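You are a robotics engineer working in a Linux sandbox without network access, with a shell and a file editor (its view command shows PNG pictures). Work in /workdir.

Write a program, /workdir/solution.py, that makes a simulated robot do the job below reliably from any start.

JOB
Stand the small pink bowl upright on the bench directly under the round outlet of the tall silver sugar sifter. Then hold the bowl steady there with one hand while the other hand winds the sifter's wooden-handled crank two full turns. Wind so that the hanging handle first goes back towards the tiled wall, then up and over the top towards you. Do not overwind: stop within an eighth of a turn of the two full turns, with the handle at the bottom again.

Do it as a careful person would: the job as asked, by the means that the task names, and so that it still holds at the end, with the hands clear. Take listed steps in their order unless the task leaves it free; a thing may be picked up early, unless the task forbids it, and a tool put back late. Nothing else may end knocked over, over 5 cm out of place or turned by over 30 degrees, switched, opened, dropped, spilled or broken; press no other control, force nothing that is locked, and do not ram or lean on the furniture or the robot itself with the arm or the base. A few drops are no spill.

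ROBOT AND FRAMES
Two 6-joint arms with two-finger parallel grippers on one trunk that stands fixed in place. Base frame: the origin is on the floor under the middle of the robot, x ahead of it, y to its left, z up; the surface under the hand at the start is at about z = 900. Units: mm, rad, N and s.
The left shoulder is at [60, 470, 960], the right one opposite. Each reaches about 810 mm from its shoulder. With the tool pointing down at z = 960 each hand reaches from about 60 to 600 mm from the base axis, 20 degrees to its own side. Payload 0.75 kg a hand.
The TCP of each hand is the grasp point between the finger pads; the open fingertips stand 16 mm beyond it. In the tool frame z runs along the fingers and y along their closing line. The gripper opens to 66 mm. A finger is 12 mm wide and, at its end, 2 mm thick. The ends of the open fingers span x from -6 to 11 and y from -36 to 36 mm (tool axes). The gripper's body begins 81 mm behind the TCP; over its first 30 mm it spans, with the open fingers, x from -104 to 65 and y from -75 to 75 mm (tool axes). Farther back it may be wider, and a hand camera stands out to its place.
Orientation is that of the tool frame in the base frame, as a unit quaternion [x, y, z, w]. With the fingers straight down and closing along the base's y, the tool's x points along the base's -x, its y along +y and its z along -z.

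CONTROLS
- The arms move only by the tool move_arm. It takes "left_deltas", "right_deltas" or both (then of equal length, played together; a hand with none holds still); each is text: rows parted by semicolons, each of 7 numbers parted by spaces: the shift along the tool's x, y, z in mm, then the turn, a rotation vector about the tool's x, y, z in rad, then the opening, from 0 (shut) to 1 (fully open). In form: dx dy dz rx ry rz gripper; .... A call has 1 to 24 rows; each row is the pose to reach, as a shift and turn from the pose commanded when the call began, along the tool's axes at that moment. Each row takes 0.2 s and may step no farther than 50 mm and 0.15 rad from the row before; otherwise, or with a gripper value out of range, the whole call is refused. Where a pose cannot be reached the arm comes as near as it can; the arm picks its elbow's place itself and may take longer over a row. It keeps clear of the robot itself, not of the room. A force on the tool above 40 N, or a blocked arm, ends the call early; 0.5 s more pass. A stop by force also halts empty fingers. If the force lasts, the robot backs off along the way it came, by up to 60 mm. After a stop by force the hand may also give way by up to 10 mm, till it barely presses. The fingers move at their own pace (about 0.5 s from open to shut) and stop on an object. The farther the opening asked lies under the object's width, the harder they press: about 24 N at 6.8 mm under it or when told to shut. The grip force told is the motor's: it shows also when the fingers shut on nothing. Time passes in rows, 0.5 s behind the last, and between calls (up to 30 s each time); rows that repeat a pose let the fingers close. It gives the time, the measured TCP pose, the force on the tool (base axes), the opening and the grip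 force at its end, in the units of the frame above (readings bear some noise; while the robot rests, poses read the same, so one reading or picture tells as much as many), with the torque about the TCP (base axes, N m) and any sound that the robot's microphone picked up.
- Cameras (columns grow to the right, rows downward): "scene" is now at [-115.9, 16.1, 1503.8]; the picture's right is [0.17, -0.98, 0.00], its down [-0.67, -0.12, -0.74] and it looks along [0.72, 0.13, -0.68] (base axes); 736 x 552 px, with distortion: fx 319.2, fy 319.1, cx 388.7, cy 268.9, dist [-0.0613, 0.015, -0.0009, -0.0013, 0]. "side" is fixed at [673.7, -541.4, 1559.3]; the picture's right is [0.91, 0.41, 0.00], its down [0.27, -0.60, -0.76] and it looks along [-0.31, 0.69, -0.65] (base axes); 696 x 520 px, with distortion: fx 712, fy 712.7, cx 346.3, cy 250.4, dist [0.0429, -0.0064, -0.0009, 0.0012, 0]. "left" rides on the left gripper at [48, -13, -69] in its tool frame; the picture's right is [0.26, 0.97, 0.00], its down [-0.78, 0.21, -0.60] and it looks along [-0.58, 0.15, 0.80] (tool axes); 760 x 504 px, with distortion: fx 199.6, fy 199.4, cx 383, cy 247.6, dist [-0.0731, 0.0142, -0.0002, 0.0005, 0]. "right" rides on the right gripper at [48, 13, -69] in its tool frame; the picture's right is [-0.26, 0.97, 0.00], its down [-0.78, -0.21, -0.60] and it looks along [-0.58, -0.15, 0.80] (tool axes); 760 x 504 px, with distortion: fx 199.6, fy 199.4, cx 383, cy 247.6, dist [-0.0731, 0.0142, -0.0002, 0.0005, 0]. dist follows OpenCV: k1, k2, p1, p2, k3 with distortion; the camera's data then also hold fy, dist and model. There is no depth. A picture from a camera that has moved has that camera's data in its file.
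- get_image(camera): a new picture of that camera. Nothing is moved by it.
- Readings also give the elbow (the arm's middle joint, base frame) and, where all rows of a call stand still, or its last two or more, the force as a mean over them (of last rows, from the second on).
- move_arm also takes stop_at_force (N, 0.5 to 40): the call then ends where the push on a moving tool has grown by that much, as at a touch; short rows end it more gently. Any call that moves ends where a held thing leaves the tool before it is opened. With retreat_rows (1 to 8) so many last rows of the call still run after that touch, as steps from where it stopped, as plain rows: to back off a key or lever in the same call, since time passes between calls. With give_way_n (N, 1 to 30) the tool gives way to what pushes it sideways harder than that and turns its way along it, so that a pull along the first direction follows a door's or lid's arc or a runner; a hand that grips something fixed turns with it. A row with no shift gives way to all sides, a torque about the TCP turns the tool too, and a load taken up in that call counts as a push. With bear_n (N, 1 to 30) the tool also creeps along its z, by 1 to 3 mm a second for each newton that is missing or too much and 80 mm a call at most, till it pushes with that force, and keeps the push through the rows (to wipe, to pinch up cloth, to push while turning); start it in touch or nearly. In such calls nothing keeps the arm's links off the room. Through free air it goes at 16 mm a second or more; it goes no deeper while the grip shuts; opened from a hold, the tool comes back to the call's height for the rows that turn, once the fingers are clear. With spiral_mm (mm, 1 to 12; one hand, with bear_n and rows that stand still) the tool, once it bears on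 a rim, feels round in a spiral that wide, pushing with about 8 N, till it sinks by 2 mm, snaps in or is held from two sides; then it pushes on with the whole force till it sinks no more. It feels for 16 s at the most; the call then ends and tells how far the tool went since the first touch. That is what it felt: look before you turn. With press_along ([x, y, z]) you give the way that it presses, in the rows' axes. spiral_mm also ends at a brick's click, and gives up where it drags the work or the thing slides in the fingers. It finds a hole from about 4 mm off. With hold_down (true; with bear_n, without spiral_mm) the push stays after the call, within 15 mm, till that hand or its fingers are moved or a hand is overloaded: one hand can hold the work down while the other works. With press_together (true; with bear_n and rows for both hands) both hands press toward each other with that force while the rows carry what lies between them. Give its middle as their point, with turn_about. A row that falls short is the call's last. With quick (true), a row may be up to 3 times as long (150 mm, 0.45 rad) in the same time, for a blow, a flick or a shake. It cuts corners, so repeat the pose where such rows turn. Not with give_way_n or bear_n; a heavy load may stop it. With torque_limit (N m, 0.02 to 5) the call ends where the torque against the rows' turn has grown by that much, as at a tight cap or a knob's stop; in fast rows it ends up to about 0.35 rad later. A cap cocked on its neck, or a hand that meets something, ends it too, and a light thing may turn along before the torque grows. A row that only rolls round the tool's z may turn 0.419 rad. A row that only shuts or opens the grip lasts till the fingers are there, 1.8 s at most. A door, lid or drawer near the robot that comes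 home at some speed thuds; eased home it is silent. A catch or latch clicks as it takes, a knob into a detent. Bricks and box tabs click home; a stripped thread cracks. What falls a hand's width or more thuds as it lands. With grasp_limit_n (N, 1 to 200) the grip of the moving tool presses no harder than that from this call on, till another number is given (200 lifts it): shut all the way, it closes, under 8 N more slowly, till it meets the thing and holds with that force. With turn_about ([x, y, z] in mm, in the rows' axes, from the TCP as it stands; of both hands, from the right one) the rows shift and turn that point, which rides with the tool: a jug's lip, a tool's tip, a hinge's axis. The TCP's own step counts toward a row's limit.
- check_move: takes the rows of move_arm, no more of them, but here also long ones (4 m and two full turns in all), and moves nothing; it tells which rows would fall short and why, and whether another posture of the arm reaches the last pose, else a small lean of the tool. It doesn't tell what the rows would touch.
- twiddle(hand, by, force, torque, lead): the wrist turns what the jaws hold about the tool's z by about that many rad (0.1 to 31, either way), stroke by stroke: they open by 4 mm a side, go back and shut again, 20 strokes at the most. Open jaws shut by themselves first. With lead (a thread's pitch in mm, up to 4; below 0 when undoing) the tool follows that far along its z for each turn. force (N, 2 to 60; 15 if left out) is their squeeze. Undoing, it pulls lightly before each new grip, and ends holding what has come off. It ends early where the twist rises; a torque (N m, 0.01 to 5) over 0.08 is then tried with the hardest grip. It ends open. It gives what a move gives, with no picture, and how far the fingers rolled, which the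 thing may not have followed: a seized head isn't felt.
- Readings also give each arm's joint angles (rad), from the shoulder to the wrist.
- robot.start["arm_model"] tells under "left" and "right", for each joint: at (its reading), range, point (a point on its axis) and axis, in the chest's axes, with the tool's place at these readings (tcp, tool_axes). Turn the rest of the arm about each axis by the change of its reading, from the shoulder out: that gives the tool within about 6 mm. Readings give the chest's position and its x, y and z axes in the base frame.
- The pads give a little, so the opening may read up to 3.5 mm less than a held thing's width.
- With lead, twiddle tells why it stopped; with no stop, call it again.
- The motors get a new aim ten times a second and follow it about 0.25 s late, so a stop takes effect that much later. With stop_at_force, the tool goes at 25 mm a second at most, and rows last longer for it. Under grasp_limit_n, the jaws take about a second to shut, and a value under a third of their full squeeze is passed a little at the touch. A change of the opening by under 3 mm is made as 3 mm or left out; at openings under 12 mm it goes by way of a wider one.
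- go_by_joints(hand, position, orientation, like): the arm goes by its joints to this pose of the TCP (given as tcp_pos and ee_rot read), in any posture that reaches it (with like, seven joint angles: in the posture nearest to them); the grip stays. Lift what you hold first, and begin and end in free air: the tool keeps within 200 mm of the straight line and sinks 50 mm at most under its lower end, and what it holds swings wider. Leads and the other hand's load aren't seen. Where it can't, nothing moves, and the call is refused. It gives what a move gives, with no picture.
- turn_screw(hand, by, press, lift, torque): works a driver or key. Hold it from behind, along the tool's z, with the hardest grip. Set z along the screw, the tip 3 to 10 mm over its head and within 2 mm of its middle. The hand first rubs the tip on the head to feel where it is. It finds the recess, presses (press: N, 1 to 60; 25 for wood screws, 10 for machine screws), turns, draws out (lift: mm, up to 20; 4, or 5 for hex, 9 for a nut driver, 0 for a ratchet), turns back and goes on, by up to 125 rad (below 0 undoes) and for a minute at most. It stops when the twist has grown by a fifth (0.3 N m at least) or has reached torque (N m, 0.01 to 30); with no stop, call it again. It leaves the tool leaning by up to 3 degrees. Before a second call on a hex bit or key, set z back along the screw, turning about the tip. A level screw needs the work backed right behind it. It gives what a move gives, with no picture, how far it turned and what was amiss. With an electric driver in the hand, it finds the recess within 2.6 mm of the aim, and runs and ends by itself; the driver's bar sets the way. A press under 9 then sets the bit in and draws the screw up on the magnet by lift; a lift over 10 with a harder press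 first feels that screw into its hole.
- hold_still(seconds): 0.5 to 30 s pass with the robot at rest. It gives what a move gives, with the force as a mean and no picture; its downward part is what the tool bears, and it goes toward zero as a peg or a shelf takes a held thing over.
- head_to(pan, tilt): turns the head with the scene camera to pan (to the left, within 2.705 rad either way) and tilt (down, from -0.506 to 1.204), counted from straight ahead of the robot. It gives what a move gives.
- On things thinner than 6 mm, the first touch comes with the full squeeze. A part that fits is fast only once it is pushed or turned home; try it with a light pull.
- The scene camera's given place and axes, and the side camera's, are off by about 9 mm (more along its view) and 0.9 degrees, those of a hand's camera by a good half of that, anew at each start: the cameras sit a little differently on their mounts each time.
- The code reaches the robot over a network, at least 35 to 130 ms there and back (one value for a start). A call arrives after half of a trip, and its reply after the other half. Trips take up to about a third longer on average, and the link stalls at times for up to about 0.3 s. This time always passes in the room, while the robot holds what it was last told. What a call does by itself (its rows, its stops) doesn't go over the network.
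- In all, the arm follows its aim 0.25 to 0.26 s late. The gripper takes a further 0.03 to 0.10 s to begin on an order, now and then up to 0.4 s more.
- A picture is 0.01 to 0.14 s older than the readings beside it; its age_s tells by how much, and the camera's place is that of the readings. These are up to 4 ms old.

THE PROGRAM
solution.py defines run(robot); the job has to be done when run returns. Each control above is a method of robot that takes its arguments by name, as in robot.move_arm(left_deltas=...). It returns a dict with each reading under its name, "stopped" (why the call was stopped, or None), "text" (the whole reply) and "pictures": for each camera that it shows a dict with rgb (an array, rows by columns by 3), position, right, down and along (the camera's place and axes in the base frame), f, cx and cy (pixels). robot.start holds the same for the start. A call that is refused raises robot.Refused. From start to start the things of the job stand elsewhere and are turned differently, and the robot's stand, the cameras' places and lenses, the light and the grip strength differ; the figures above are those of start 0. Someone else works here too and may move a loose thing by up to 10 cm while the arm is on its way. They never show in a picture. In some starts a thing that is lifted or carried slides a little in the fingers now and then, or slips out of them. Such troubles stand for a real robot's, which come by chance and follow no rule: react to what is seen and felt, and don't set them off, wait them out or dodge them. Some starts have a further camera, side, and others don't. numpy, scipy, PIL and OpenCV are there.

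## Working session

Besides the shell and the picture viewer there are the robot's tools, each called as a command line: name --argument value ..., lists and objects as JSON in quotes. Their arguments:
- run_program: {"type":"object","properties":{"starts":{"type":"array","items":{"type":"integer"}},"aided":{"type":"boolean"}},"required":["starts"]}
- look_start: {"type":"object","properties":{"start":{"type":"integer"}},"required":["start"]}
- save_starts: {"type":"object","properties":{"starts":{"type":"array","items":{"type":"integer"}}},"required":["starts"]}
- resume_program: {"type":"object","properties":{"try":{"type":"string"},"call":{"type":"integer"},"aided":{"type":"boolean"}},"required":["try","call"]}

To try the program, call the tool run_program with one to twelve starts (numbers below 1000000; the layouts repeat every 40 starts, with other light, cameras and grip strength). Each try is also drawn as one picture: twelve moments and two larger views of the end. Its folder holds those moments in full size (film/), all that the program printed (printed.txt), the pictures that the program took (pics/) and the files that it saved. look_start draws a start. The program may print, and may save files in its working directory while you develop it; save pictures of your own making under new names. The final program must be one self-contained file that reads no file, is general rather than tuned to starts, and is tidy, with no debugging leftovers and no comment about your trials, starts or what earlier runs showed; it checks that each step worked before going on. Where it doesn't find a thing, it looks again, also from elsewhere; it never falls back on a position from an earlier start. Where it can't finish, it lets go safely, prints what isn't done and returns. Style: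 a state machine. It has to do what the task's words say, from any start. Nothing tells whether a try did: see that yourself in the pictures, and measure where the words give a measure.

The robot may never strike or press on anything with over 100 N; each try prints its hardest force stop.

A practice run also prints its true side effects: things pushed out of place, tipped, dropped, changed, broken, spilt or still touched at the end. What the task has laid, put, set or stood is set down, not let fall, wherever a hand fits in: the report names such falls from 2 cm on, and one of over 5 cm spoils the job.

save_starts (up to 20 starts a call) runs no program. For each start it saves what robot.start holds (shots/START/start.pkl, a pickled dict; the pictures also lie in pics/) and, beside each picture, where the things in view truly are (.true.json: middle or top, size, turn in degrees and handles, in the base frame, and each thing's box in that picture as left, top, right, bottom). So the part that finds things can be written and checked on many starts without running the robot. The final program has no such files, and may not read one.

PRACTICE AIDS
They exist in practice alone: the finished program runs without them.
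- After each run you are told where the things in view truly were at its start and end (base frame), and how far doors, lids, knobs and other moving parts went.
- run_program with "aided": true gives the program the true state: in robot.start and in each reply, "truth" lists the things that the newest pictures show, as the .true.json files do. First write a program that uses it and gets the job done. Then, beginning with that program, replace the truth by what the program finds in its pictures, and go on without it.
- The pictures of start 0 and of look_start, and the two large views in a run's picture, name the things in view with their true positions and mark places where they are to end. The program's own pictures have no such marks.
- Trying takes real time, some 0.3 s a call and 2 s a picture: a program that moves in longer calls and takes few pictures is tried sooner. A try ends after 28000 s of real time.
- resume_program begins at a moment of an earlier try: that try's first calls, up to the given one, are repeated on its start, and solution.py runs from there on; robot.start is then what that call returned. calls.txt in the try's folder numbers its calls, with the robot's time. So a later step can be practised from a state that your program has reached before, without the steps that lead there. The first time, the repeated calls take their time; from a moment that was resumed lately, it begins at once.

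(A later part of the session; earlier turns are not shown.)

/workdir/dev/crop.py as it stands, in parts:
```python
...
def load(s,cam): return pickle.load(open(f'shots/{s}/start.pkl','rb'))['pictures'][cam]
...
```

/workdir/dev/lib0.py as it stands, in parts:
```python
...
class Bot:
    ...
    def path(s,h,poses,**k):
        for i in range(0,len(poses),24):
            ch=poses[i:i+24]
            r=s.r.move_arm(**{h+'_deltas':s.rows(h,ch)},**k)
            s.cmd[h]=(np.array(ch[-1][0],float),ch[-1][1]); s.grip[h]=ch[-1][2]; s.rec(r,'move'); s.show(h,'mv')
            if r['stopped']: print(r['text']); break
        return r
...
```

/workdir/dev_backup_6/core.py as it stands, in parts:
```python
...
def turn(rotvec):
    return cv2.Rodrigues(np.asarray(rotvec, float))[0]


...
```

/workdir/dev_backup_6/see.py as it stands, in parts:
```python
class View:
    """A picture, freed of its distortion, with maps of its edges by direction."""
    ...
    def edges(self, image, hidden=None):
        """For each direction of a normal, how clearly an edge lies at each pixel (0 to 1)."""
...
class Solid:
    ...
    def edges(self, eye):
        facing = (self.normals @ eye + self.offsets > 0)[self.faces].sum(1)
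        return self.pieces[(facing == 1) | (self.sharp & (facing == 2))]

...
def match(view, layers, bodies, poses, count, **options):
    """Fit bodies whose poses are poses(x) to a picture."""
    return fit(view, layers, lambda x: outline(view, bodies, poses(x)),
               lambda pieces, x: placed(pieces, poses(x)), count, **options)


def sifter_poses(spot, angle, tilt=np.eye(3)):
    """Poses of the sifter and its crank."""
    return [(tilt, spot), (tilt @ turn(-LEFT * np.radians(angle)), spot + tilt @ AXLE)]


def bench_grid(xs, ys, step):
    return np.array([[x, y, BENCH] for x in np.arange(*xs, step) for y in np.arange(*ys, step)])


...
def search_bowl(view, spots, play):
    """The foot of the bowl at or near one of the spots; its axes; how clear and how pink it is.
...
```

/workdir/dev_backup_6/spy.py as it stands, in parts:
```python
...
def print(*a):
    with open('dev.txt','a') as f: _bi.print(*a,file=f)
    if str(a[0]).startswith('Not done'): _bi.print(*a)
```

View /workdir/runs/045_start100/film.png

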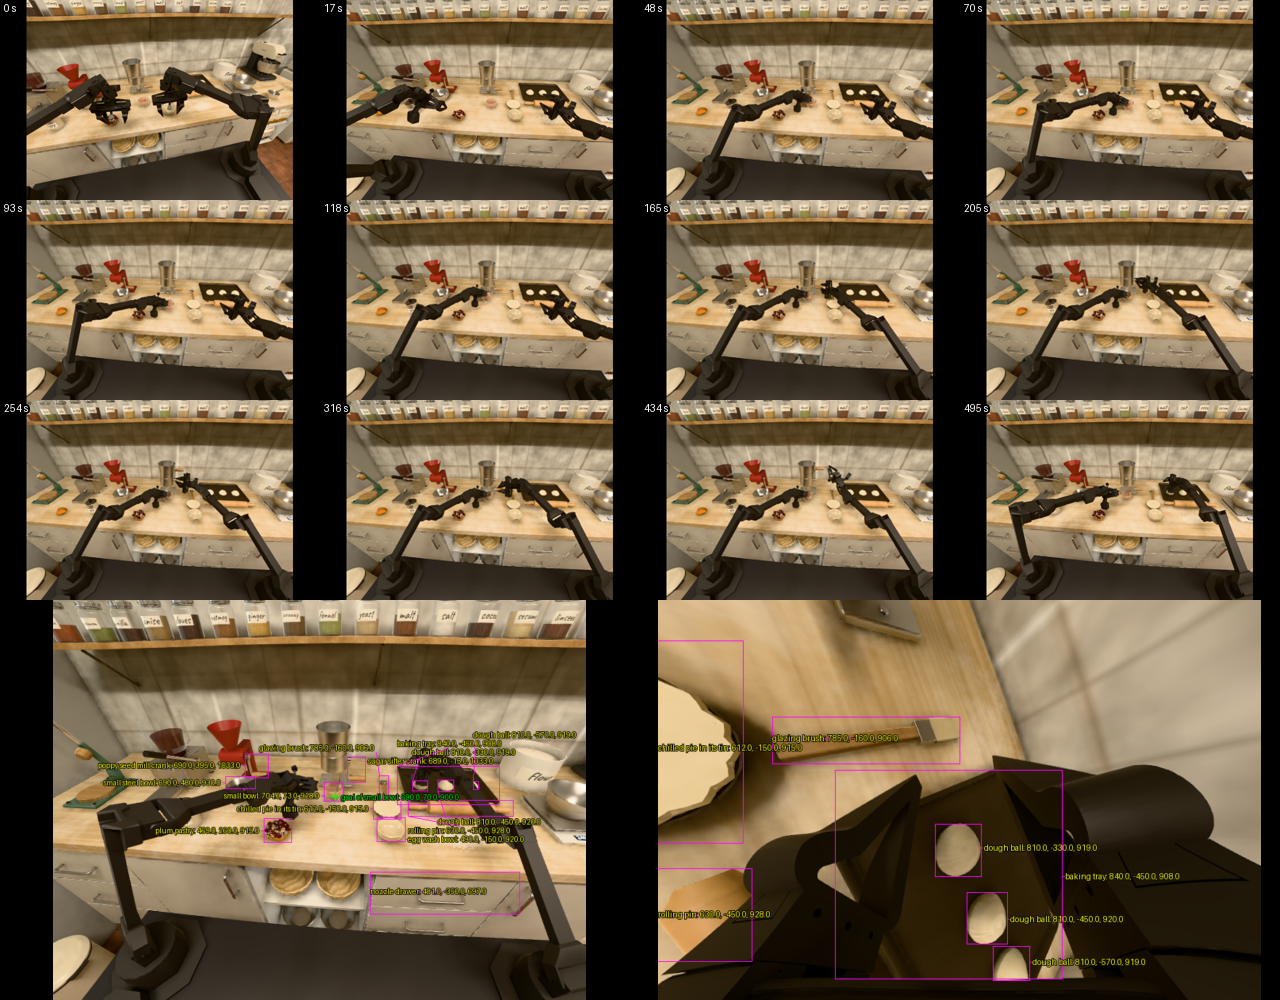

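View /workdir/runs/045_start103/film.png

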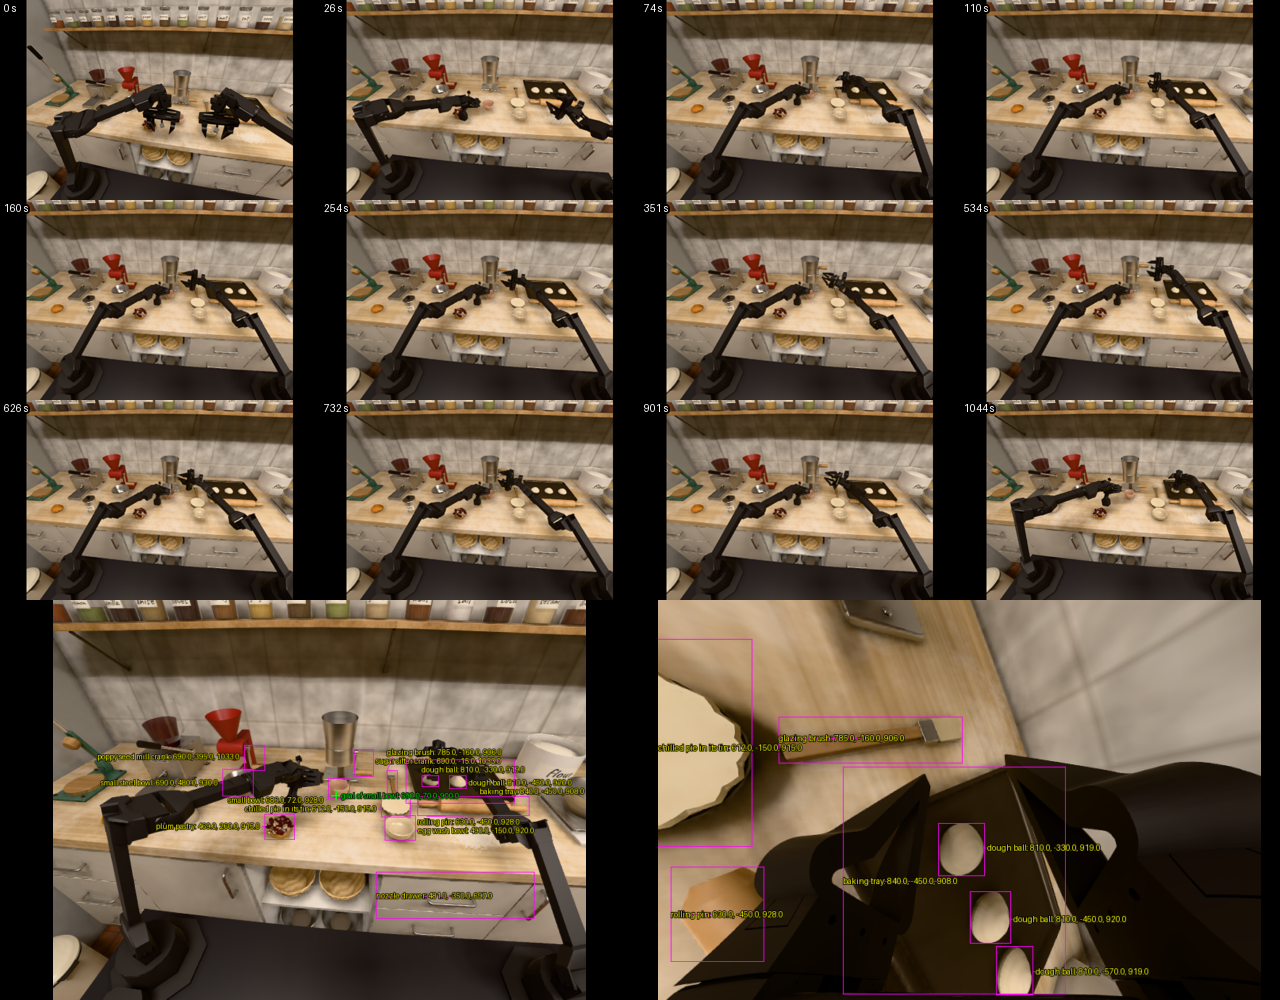

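```bash
cd /workdir; for s in 100 103 97 93; do echo "== $s"; ls runs/045_start$s/pics/*.png | xargs -n1 basename | sed 's/.png//' | tr '\n' ' '; echo; done; ls runs/045_start100/film; awk '{print $4}' runs/045_start97/calls.txt | sort | uniq -c; awk 'NF>4' runs/045_start97/calls.txt | head; cat dev/tile.py
```

```text
== 100
000_left 000_right 000_scene 000_side 018_scene 021_scene 023_left 026_left 028_left 032_left 038_left 040_left 043_left 045_left 056_left 058_left 061_left 063_left 070_left 073_left 077_left 082_left 086_left 088_left 093_left 099_left 104_left 107_left 110_left 114_left 117_left 119_left 124_left 132_left 139_left 142_left 158_right 159_right 161_right 168_right 173_right 178_right 183_right 190_right 194_right 199_right 219_right 235_right 250_right 266_right 273_right 279_right 281_right 288_right 293_right 302_right 308_right 311_right 315_right 319_right 322_right 325_right 331_right 336_right 341_right 360_right 375_right 390_right 405_right 411_right 417_right 422_right 428_right 433_right 442_right 449_right 453_right 457_right 460_right 463_right 466_right 472_right 477_left 
== 103
000_left 000_right 000_scene 000_side 018_scene 021_scene 023_left 026_left 028_left 030_left 036_left 039_left 041_left 045_left 049_left 058_left 061_left 078_right 079_right 081_right 089_right 093_right 099_right 104_right 111_right 117_right 140_right 156_right 173_right 191_right 207_right 225_right 240_right 255_right 271_right 286_right 302_right 317_right 332_right 348_right 362_right 378_right 393_right 408_right 423_right 439_right 445_right 450_right 453_right 459_right 466_right 470_right 475_right 486_right 493_right 497_right 501_right 504_right 513_right 516_right 522_right 530_right 533_right 540_right 546_right 549_right 553_right 558_right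 578_right 594_right 610_right 624_right 639_right 654_right 670_right 684_right 699_right 713_right 730_right 744_right 758_right 773_right 787_right 802_right 816_right 830_right 845_right 851_right 856_right 861_right 867_right 873_right 876_right 881_right 890_right 896_right 900_right 904_right 907_right 910_right 913_right 918_right 923_left 
== 97
000_left 000_right 000_scene 000_side 019_scene 022_scene 024_left 027_left 029_left 034_left 036_left 039_left 042_left 046_left 048_left 052_left 056_left 059_left 062_left 067_left 069_left 072_left 075_left 079_left 094_right 095_right 098_right 105_right 108_right 112_right 115_right 119_right 122_right 129_right 142_right 149_right 152_right 157_right 160_right 169_right 173_right 180_right 185_right 188_right 191_right 195_right 198_right 201_right 207_right 212_right 221_right 228_right 231_right 235_right 239_right 244_right 248_right 255_right 261_right 264_right 270_right 275_left 
== 93
000_left 000_right 000_scene 000_side 020_scene 023_scene 025_left 028_left 030_left 032_left 038_left 041_left 044_left 049_left 051_left 055_left 061_left 067_left 070_left 072_left 075_left 080_left 083_left 087_left 094_left 098_left 102_left 119_right 120_right 122_right 129_right 132_right 136_right 142_right 146_right 153_right 156_right 160_right 163_right 166_right 170_right 173_right 179_right 191_right 197_right 201_right 205_right 208_right 215_right 219_right 226_right 235_right 241_right 248_right 257_right 260_right 267_right 271_right 274_right 277_right 281_right 284_right 287_right 290_right 293_right 297_right 302_right 314_right 320_right 323_right 328_right 331_right 334_right 337_right 342_right 348_left 
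00_0s.png
01_17s.png
02_48s.png
03_70s.png
04_93s.png
05_118s.png
06_165s.png
07_205s.png
08_254s.png
09_316s.png
10_434s.png
11_495s.png
     58 get_image
    132 go_by_joints
      2 head_to
     51 move_arm
import sys, cv2, numpy as np, os
out=sys.argv[1]; n=int(sys.argv[2]); w=int(sys.argv[3]); ims=[]
for f in sys.argv[4:]:
    im=cv2.imread(f); h=int(w*0.72); s=min(w/im.shape[1],h/im.shape[0])
    im=cv2.resize(im,None,fx=s,fy=s,interpolation=cv2.INTER_AREA if s<1 else cv2.INTER_CUBIC); o=np.zeros((h,w,3),np.uint8); o[:im.shape[0],:im.shape[1]]=im[:h,:w]
    cv2.putText(o,f.replace('runs/','')[-44:],(5,16),0,0.5,(0,255,0),1); ims.append(o)
while len(ims)%n: ims.append(ims[0]*0)
cv2.imwrite(out,np.vstack([np.hstack(ims[i:i+n]) for i in range(0,len(ims),n)]))
```

```bash
cd /workdir; P=runs/045_start100/pics; python dev/tile.py /tmp/t100.png 3 560 $P/119_left.png $P/124_left.png $P/132_left.png $P/139_left.png $P/142_left.png $P/477_left.png; python - <<'E'
import json
for n in ('119','124','132','139','142','477'):
    j=json.load(open('/workdir/runs/045_start100/pics/%s_left.json'%n)); print(n,j.get('position'),j.get('along'))
E
sed -n 95,130p runs/045_start100/calls.txt | tr '\n' ';'; echo; tail -12 runs/045_start100/calls.txt | tr '\n' ';'
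```

```text
119 [672.6, 148.6, 1041.0] [0.2174, -0.4005, -0.8901]
124 [672.0, 149.9, 1044.6] [0.2187, -0.4089, -0.8861]
132 [684.3, 154.6, 1027.1] [0.2266, -0.4098, -0.8836]
139 [682.0, 143.0, 1029.8] [0.2532, -0.4154, -0.8737]
142 [674.1, 146.7, 1032.7] [0.251, -0.4197, -0.8723]
477 [628.1, 164.3, 1065.9] [0.2495, -0.4269, -0.8692]
95 108.4 s move_arm;96 108.5 s get_image;97 111.4 s move_arm;98 111.5 s get_image;99 113.5 s move_arm;100 113.5 s get_image;101 115.6 s move_arm;102 116.6 s move_arm;103 117.6 s move_arm;104 117.6 s get_image;105 121.2 s move_arm;106 122.3 s move_arm;107 123.9 s move_arm;108 124.9 s move_arm;109 127.2 s move_arm;110 128.0 s move_arm;111 128.1 s get_image;112 130.3 s move_arm;113 131.3 s move_arm;114 132.2 s move_arm;115 133.2 s move_arm;116 134.0 s move_arm;117 134.0 s get_image;118 136.2 s move_arm;119 137.1 s move_arm;120 137.1 s get_image;121 139.3 s move_arm;122 140.3 s go_by_joints;123 141.4 s go_by_joints;124 142.4 s go_by_joints;125 143.4 s go_by_joints;126 144.4 s go_by_joints;127 145.4 s go_by_joints;128 146.5 s go_by_joints;129 147.4 s go_by_joints;130 148.4 s go_by_joints;
419 481.6 s get_image;420 483.7 s move_arm;421 484.5 s go_by_joints;422 485.4 s go_by_joints;423 486.4 s go_by_joints;424 486.4 s get_image;425 488.5 s go_by_joints;426 489.6 s move_arm;427 491.5 s move_arm;428 492.3 s go_by_joints;429 492.3 s get_image;430 495.1 s move_arm;
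```

View /tmp/t100.png

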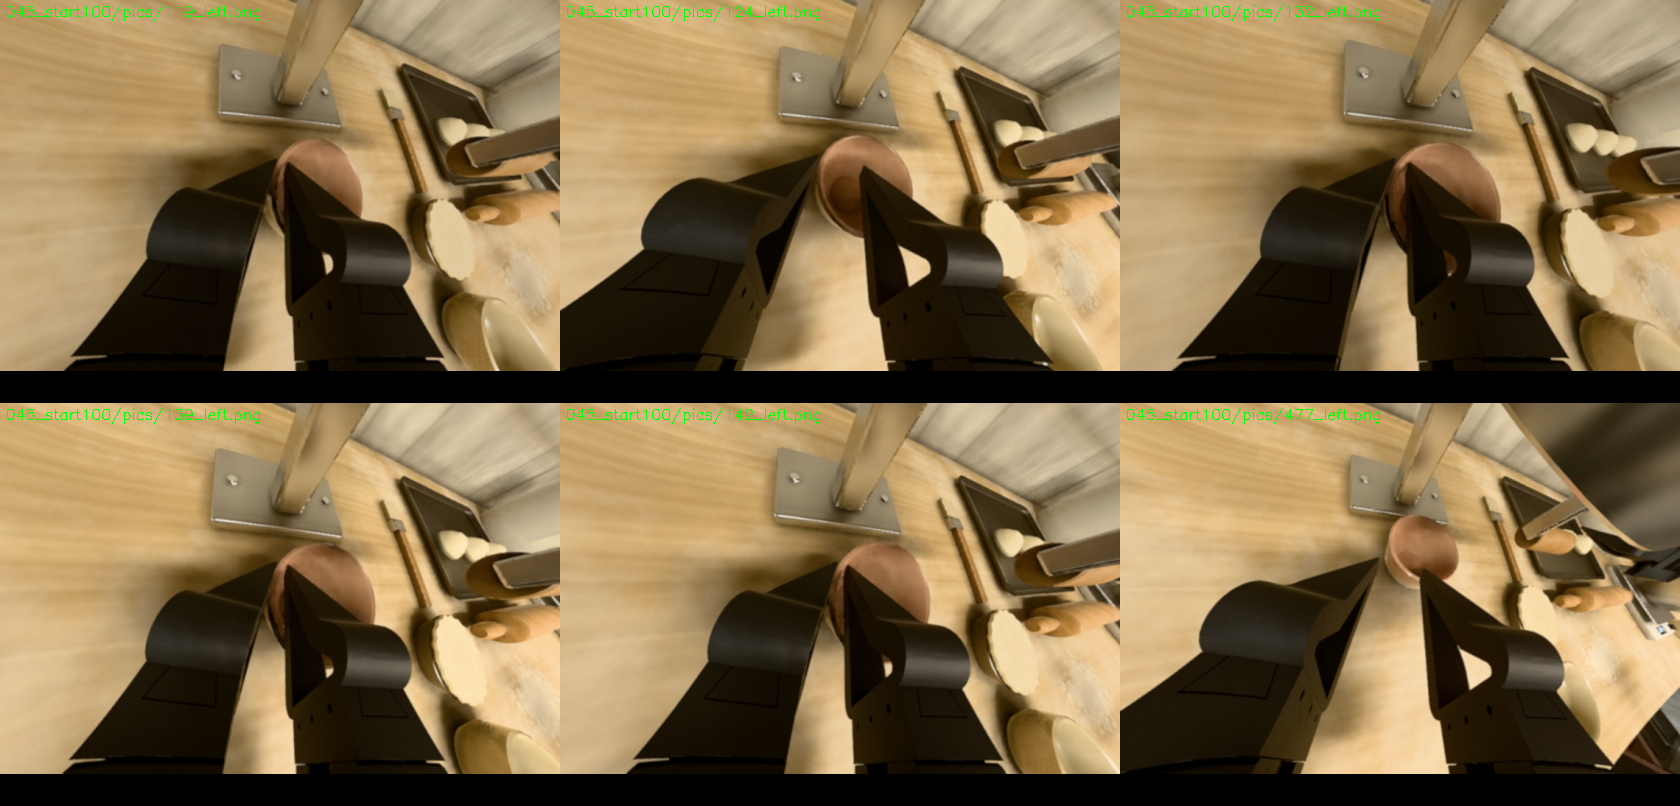

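```bash
cd /workdir; cat > /tmp/m.py <<'E'
import sys,json,numpy as np,cv2
sys.dont_write_bytecode=True
sys.path.insert(0,'/workdir'); import solution as S
np.set_printoptions(precision=1,suppress=True)
def load(p):
    j=json.load(open(p+'.json')); j['rgb']=cv2.imread(p+'.png')[:,:,::-1]; j.setdefault('f',j.get('fx')); return S.View(j)
def sifter(v,spot,angle,slack):
    L=v.edges(v.log,v.dark); base=(np.eye(3),np.array(spot,float),angle)
    for s,r in ((14,0.05),(6,0.025),(3,0.012)):
        def poses(x):
            R=S.turn(x[3:6]*r); return S.sifter_poses(v.position+R@(base[1]+x[:3]*s-v.position),base[2]+slack*x[6],R@base[0])
        x,c,_=S.match(v,L,[S.SIFTER,S.CRANK],poses,7,blurs=(6,5,4,3,2.5,2,1.5,1,0.7,0.5),tries=9000)
        base=(*poses(x)[0],base[2]+slack*x[6])
    return base,c,L
for n in ('124','132','139','142','477'):
    v=load('/workdir/runs/045_start100/pics/%s_left'%n); (R,p,_),c,_=sifter(v,[690,70,900],0,1)
    v.position=R.T@(v.position-p)+[690,70,900]; v.axes=R.T@v.axes
    f,ax,cl,pk=S.search_bowl(v,S.bench_grid((650,740),(30,110),1.5),0.1)
    print(n,'sifter %.2f'%c,'bowl',f,'clear %.2f'%cl)
E
python /tmp/m.py; P=runs/045_start103/pics; python dev/tile.py /tmp/t103.png 3 520 $P/140_right.png $P/191_right.png $P/255_right.png $P/317_right.png $P/378_right.png $P/439_right.png
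```

```text
124 sifter 0.54 bowl [694.1  80.3 900.2] clear 0.60
132 sifter 0.57 bowl [692.3  83.1 899.8] clear 0.31
139 sifter 0.50 bowl [699.   66.7 900.5] clear 0.30
142 sifter 0.54 bowl [692.9  67.4 900.1] clear 0.34
477 sifter 0.49 bowl [704.8  72.1 899.8] clear 0.59
```

View /tmp/t103.png

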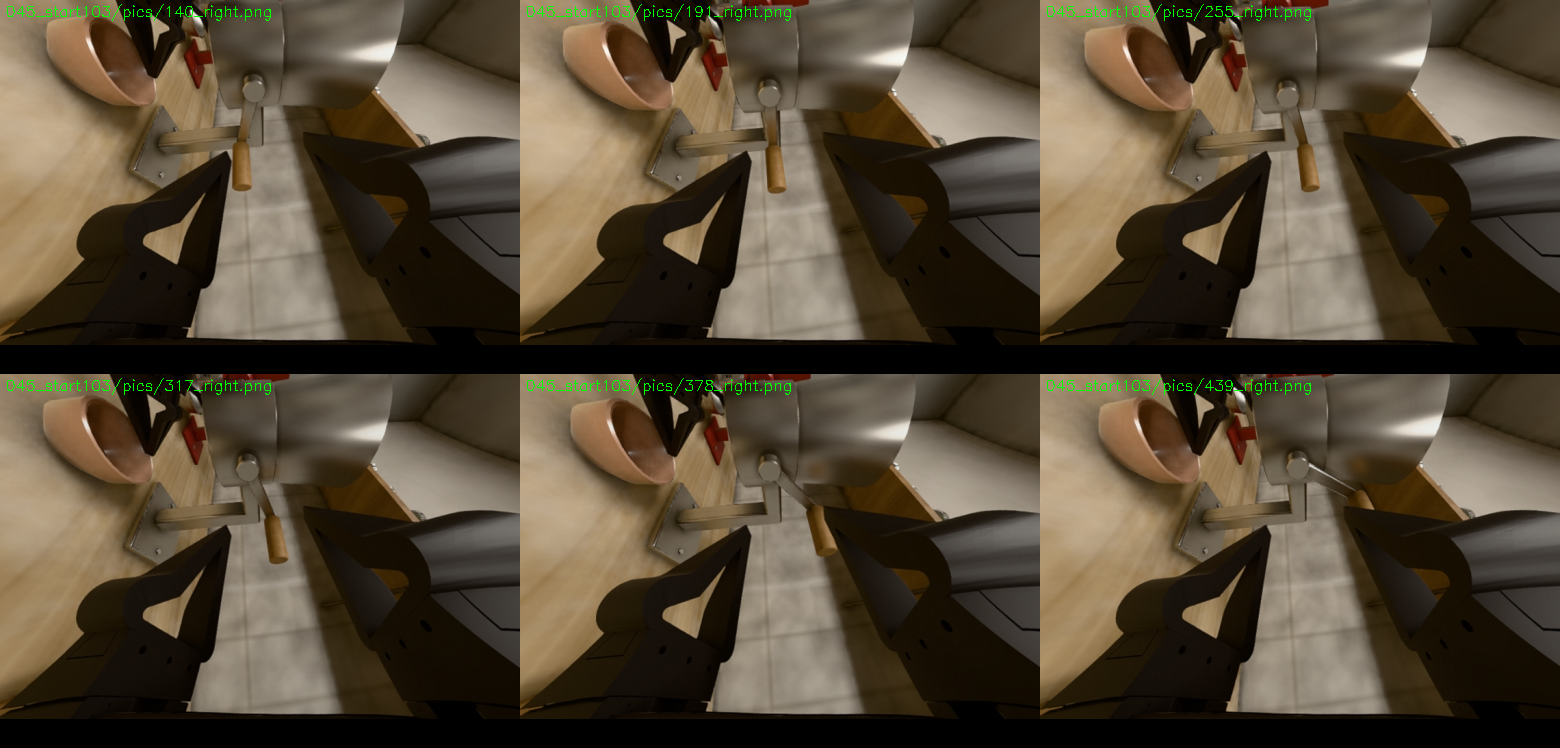

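View /workdir/runs/045_start97/film.png

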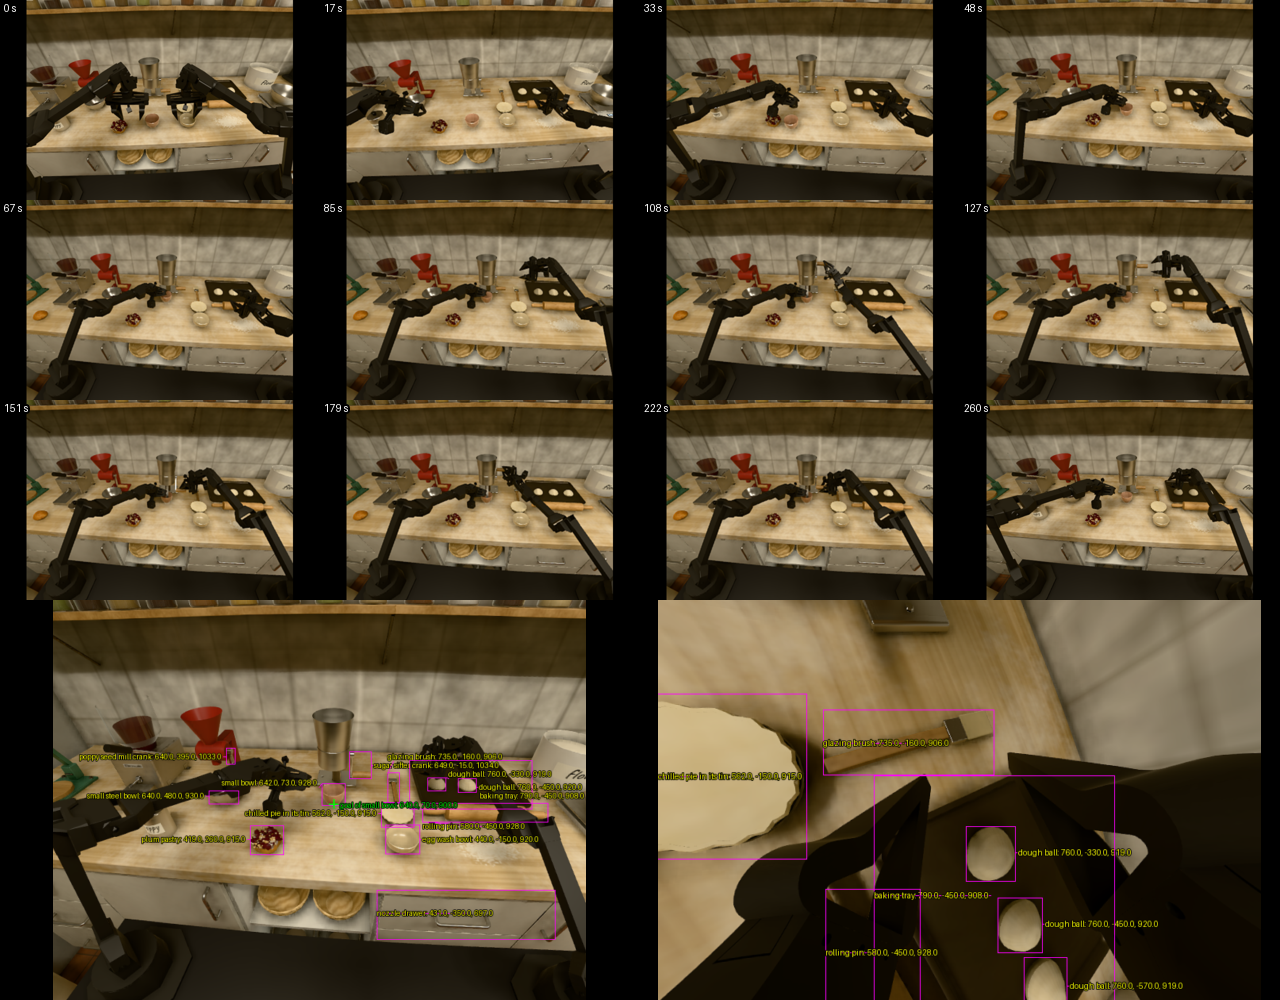

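```bash
cd /workdir; sed -i '/^for n in/,$d' /tmp/m.py; cat >> /tmp/m.py <<'E'
for n,a in (('158',0),('159',0),('161',0),('199',50),('219',70),('235',90),('266',130),('302',190),('331',380),('341',410),('360',430),('405',490),('442',550),('472',720)):
    v=load('/workdir/runs/045_start100/pics/%s_right'%n); (R,p,_),c,_=sifter(v,[690,70,900],a,10)
    v.position=R.T@(v.position-p)+[690,70,900]; v.axes=R.T@v.axes
    f,ax,cl,pk=S.search_bowl(v,S.bench_grid((660,730),(45,95),1.5),0.6)
    print(n,'sifter %.2f'%c,'middle',f+28*ax[:,2],'lean',np.degrees(ax[:2,2]),'clear %.2f pink %.2f'%(cl,pk))
E
python /tmp/m.py; P=runs/045_start100/pics; python dev/tile.py /tmp/t100.png 3 560 $P/159_right.png $P/219_right.png $P/266_right.png $P/472_right.png $P/360_right.png $P/405_right.png
```

```text
158 sifter 0.52 middle [688.1  40.8 925.1] lean [-1.2 -2.8] clear 0.26 pink 0.31
159 sifter 0.53 middle [688.6  39.6 928. ] lean [-2. -3.] clear 0.25 pink 0.33
161 sifter 0.57 middle [688.4  45.6 926.7] lean [ 0.2 -4.1] clear 0.23 pink 0.34
199 sifter 0.59 middle [668.   49.6 928.4] lean [-0.6  0.4] clear 0.00 pink 0.00
219 sifter 0.52 middle [692.9  80.9 922.9] lean [-5.7  2.2] clear 0.45 pink 0.40
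235 sifter 0.50 middle [699.1  82.3 926.1] lean [-4.7  2.6] clear 0.35 pink 0.62
266 sifter 0.35 middle [699.9  88.8 921.7] lean [-3.5  0.7] clear 0.38 pink 0.51
302 sifter 0.50 middle [694.   74.  928.5] lean [-8.  1.] clear 0.61 pink 0.55
331 sifter 0.49 middle [690.9  73.5 936.5] lean [-5.4 -1.8] clear 0.53 pink 0.40
341 sifter 0.59 middle [660.  45. 928.] lean [0. 0.] clear 0.00 pink 0.00
360 sifter 0.51 middle [697.4  80.9 925.9] lean [-4.   2.8] clear 0.34 pink 0.63
405 sifter 0.36 middle [697.7  81.5 925. ] lean [-4.3  2.9] clear 0.36 pink 0.63
442 sifter 0.53 middle [687.3  73.5 926.2] lean [0.5 2. ] clear 0.43 pink 0.57
472 sifter 0.54 middle [694.6  41.3 932.1] lean [ 0.4 -0.7] clear 0.25 pink 0.43
```

View /tmp/t100.png

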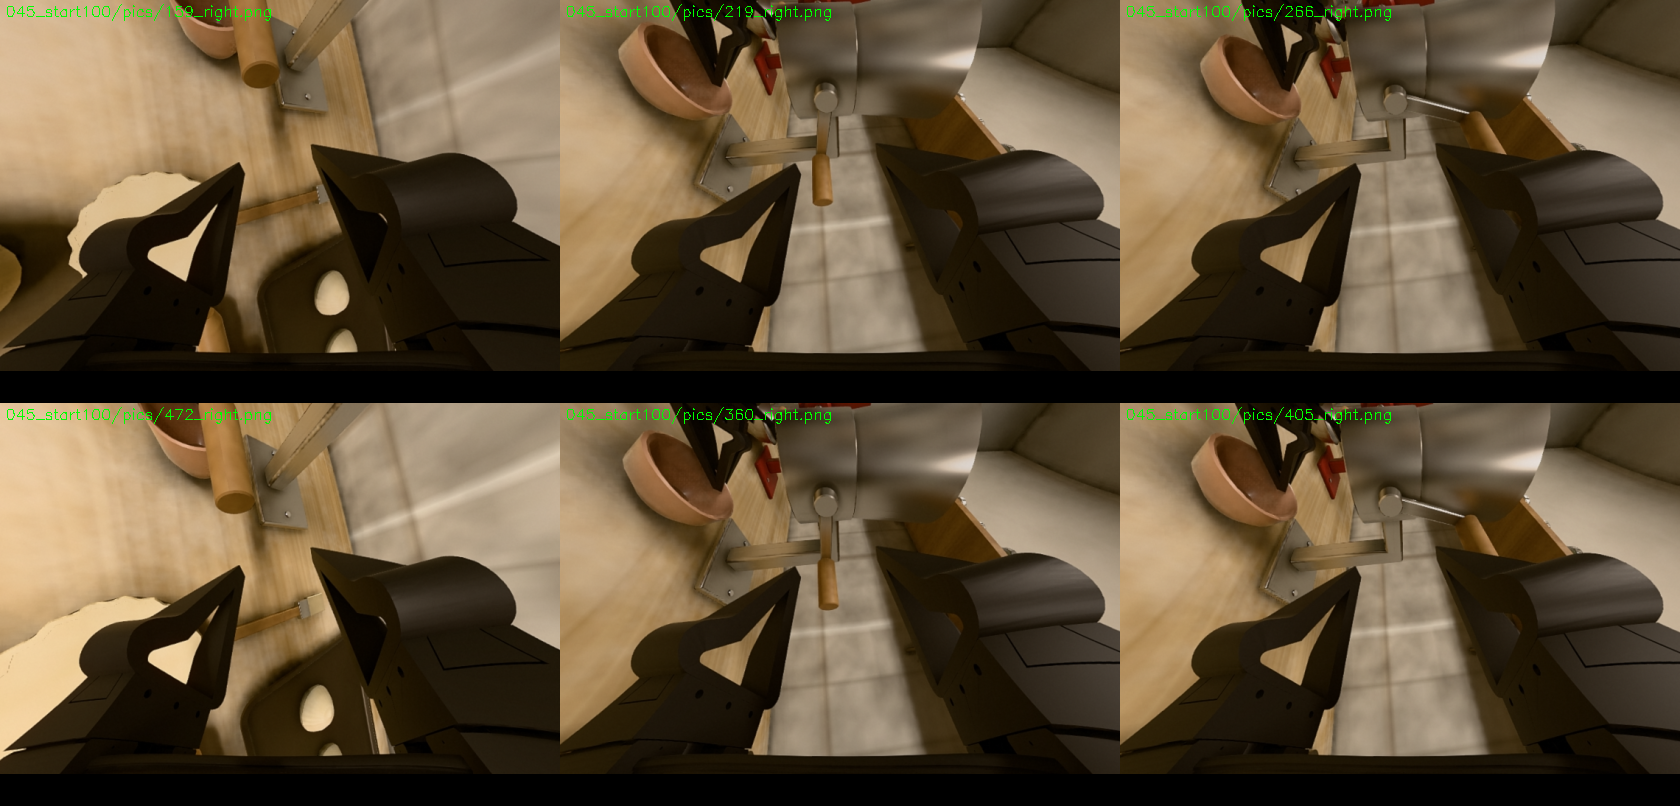

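```bash
cd /workdir; cmp solution.py runs/045_start92/solution.py && echo "identical to the tested file"; grep -c "dbg\|truth\|open(" solution.py; grep -n "^import\|^from" solution.py; rm -rf __pycache__
```

```text
identical to the tested file
0
10:import cv2
11:import numpy as np
12:from scipy.spatial import ConvexHull
13:from scipy.spatial.transform import Rotation
```

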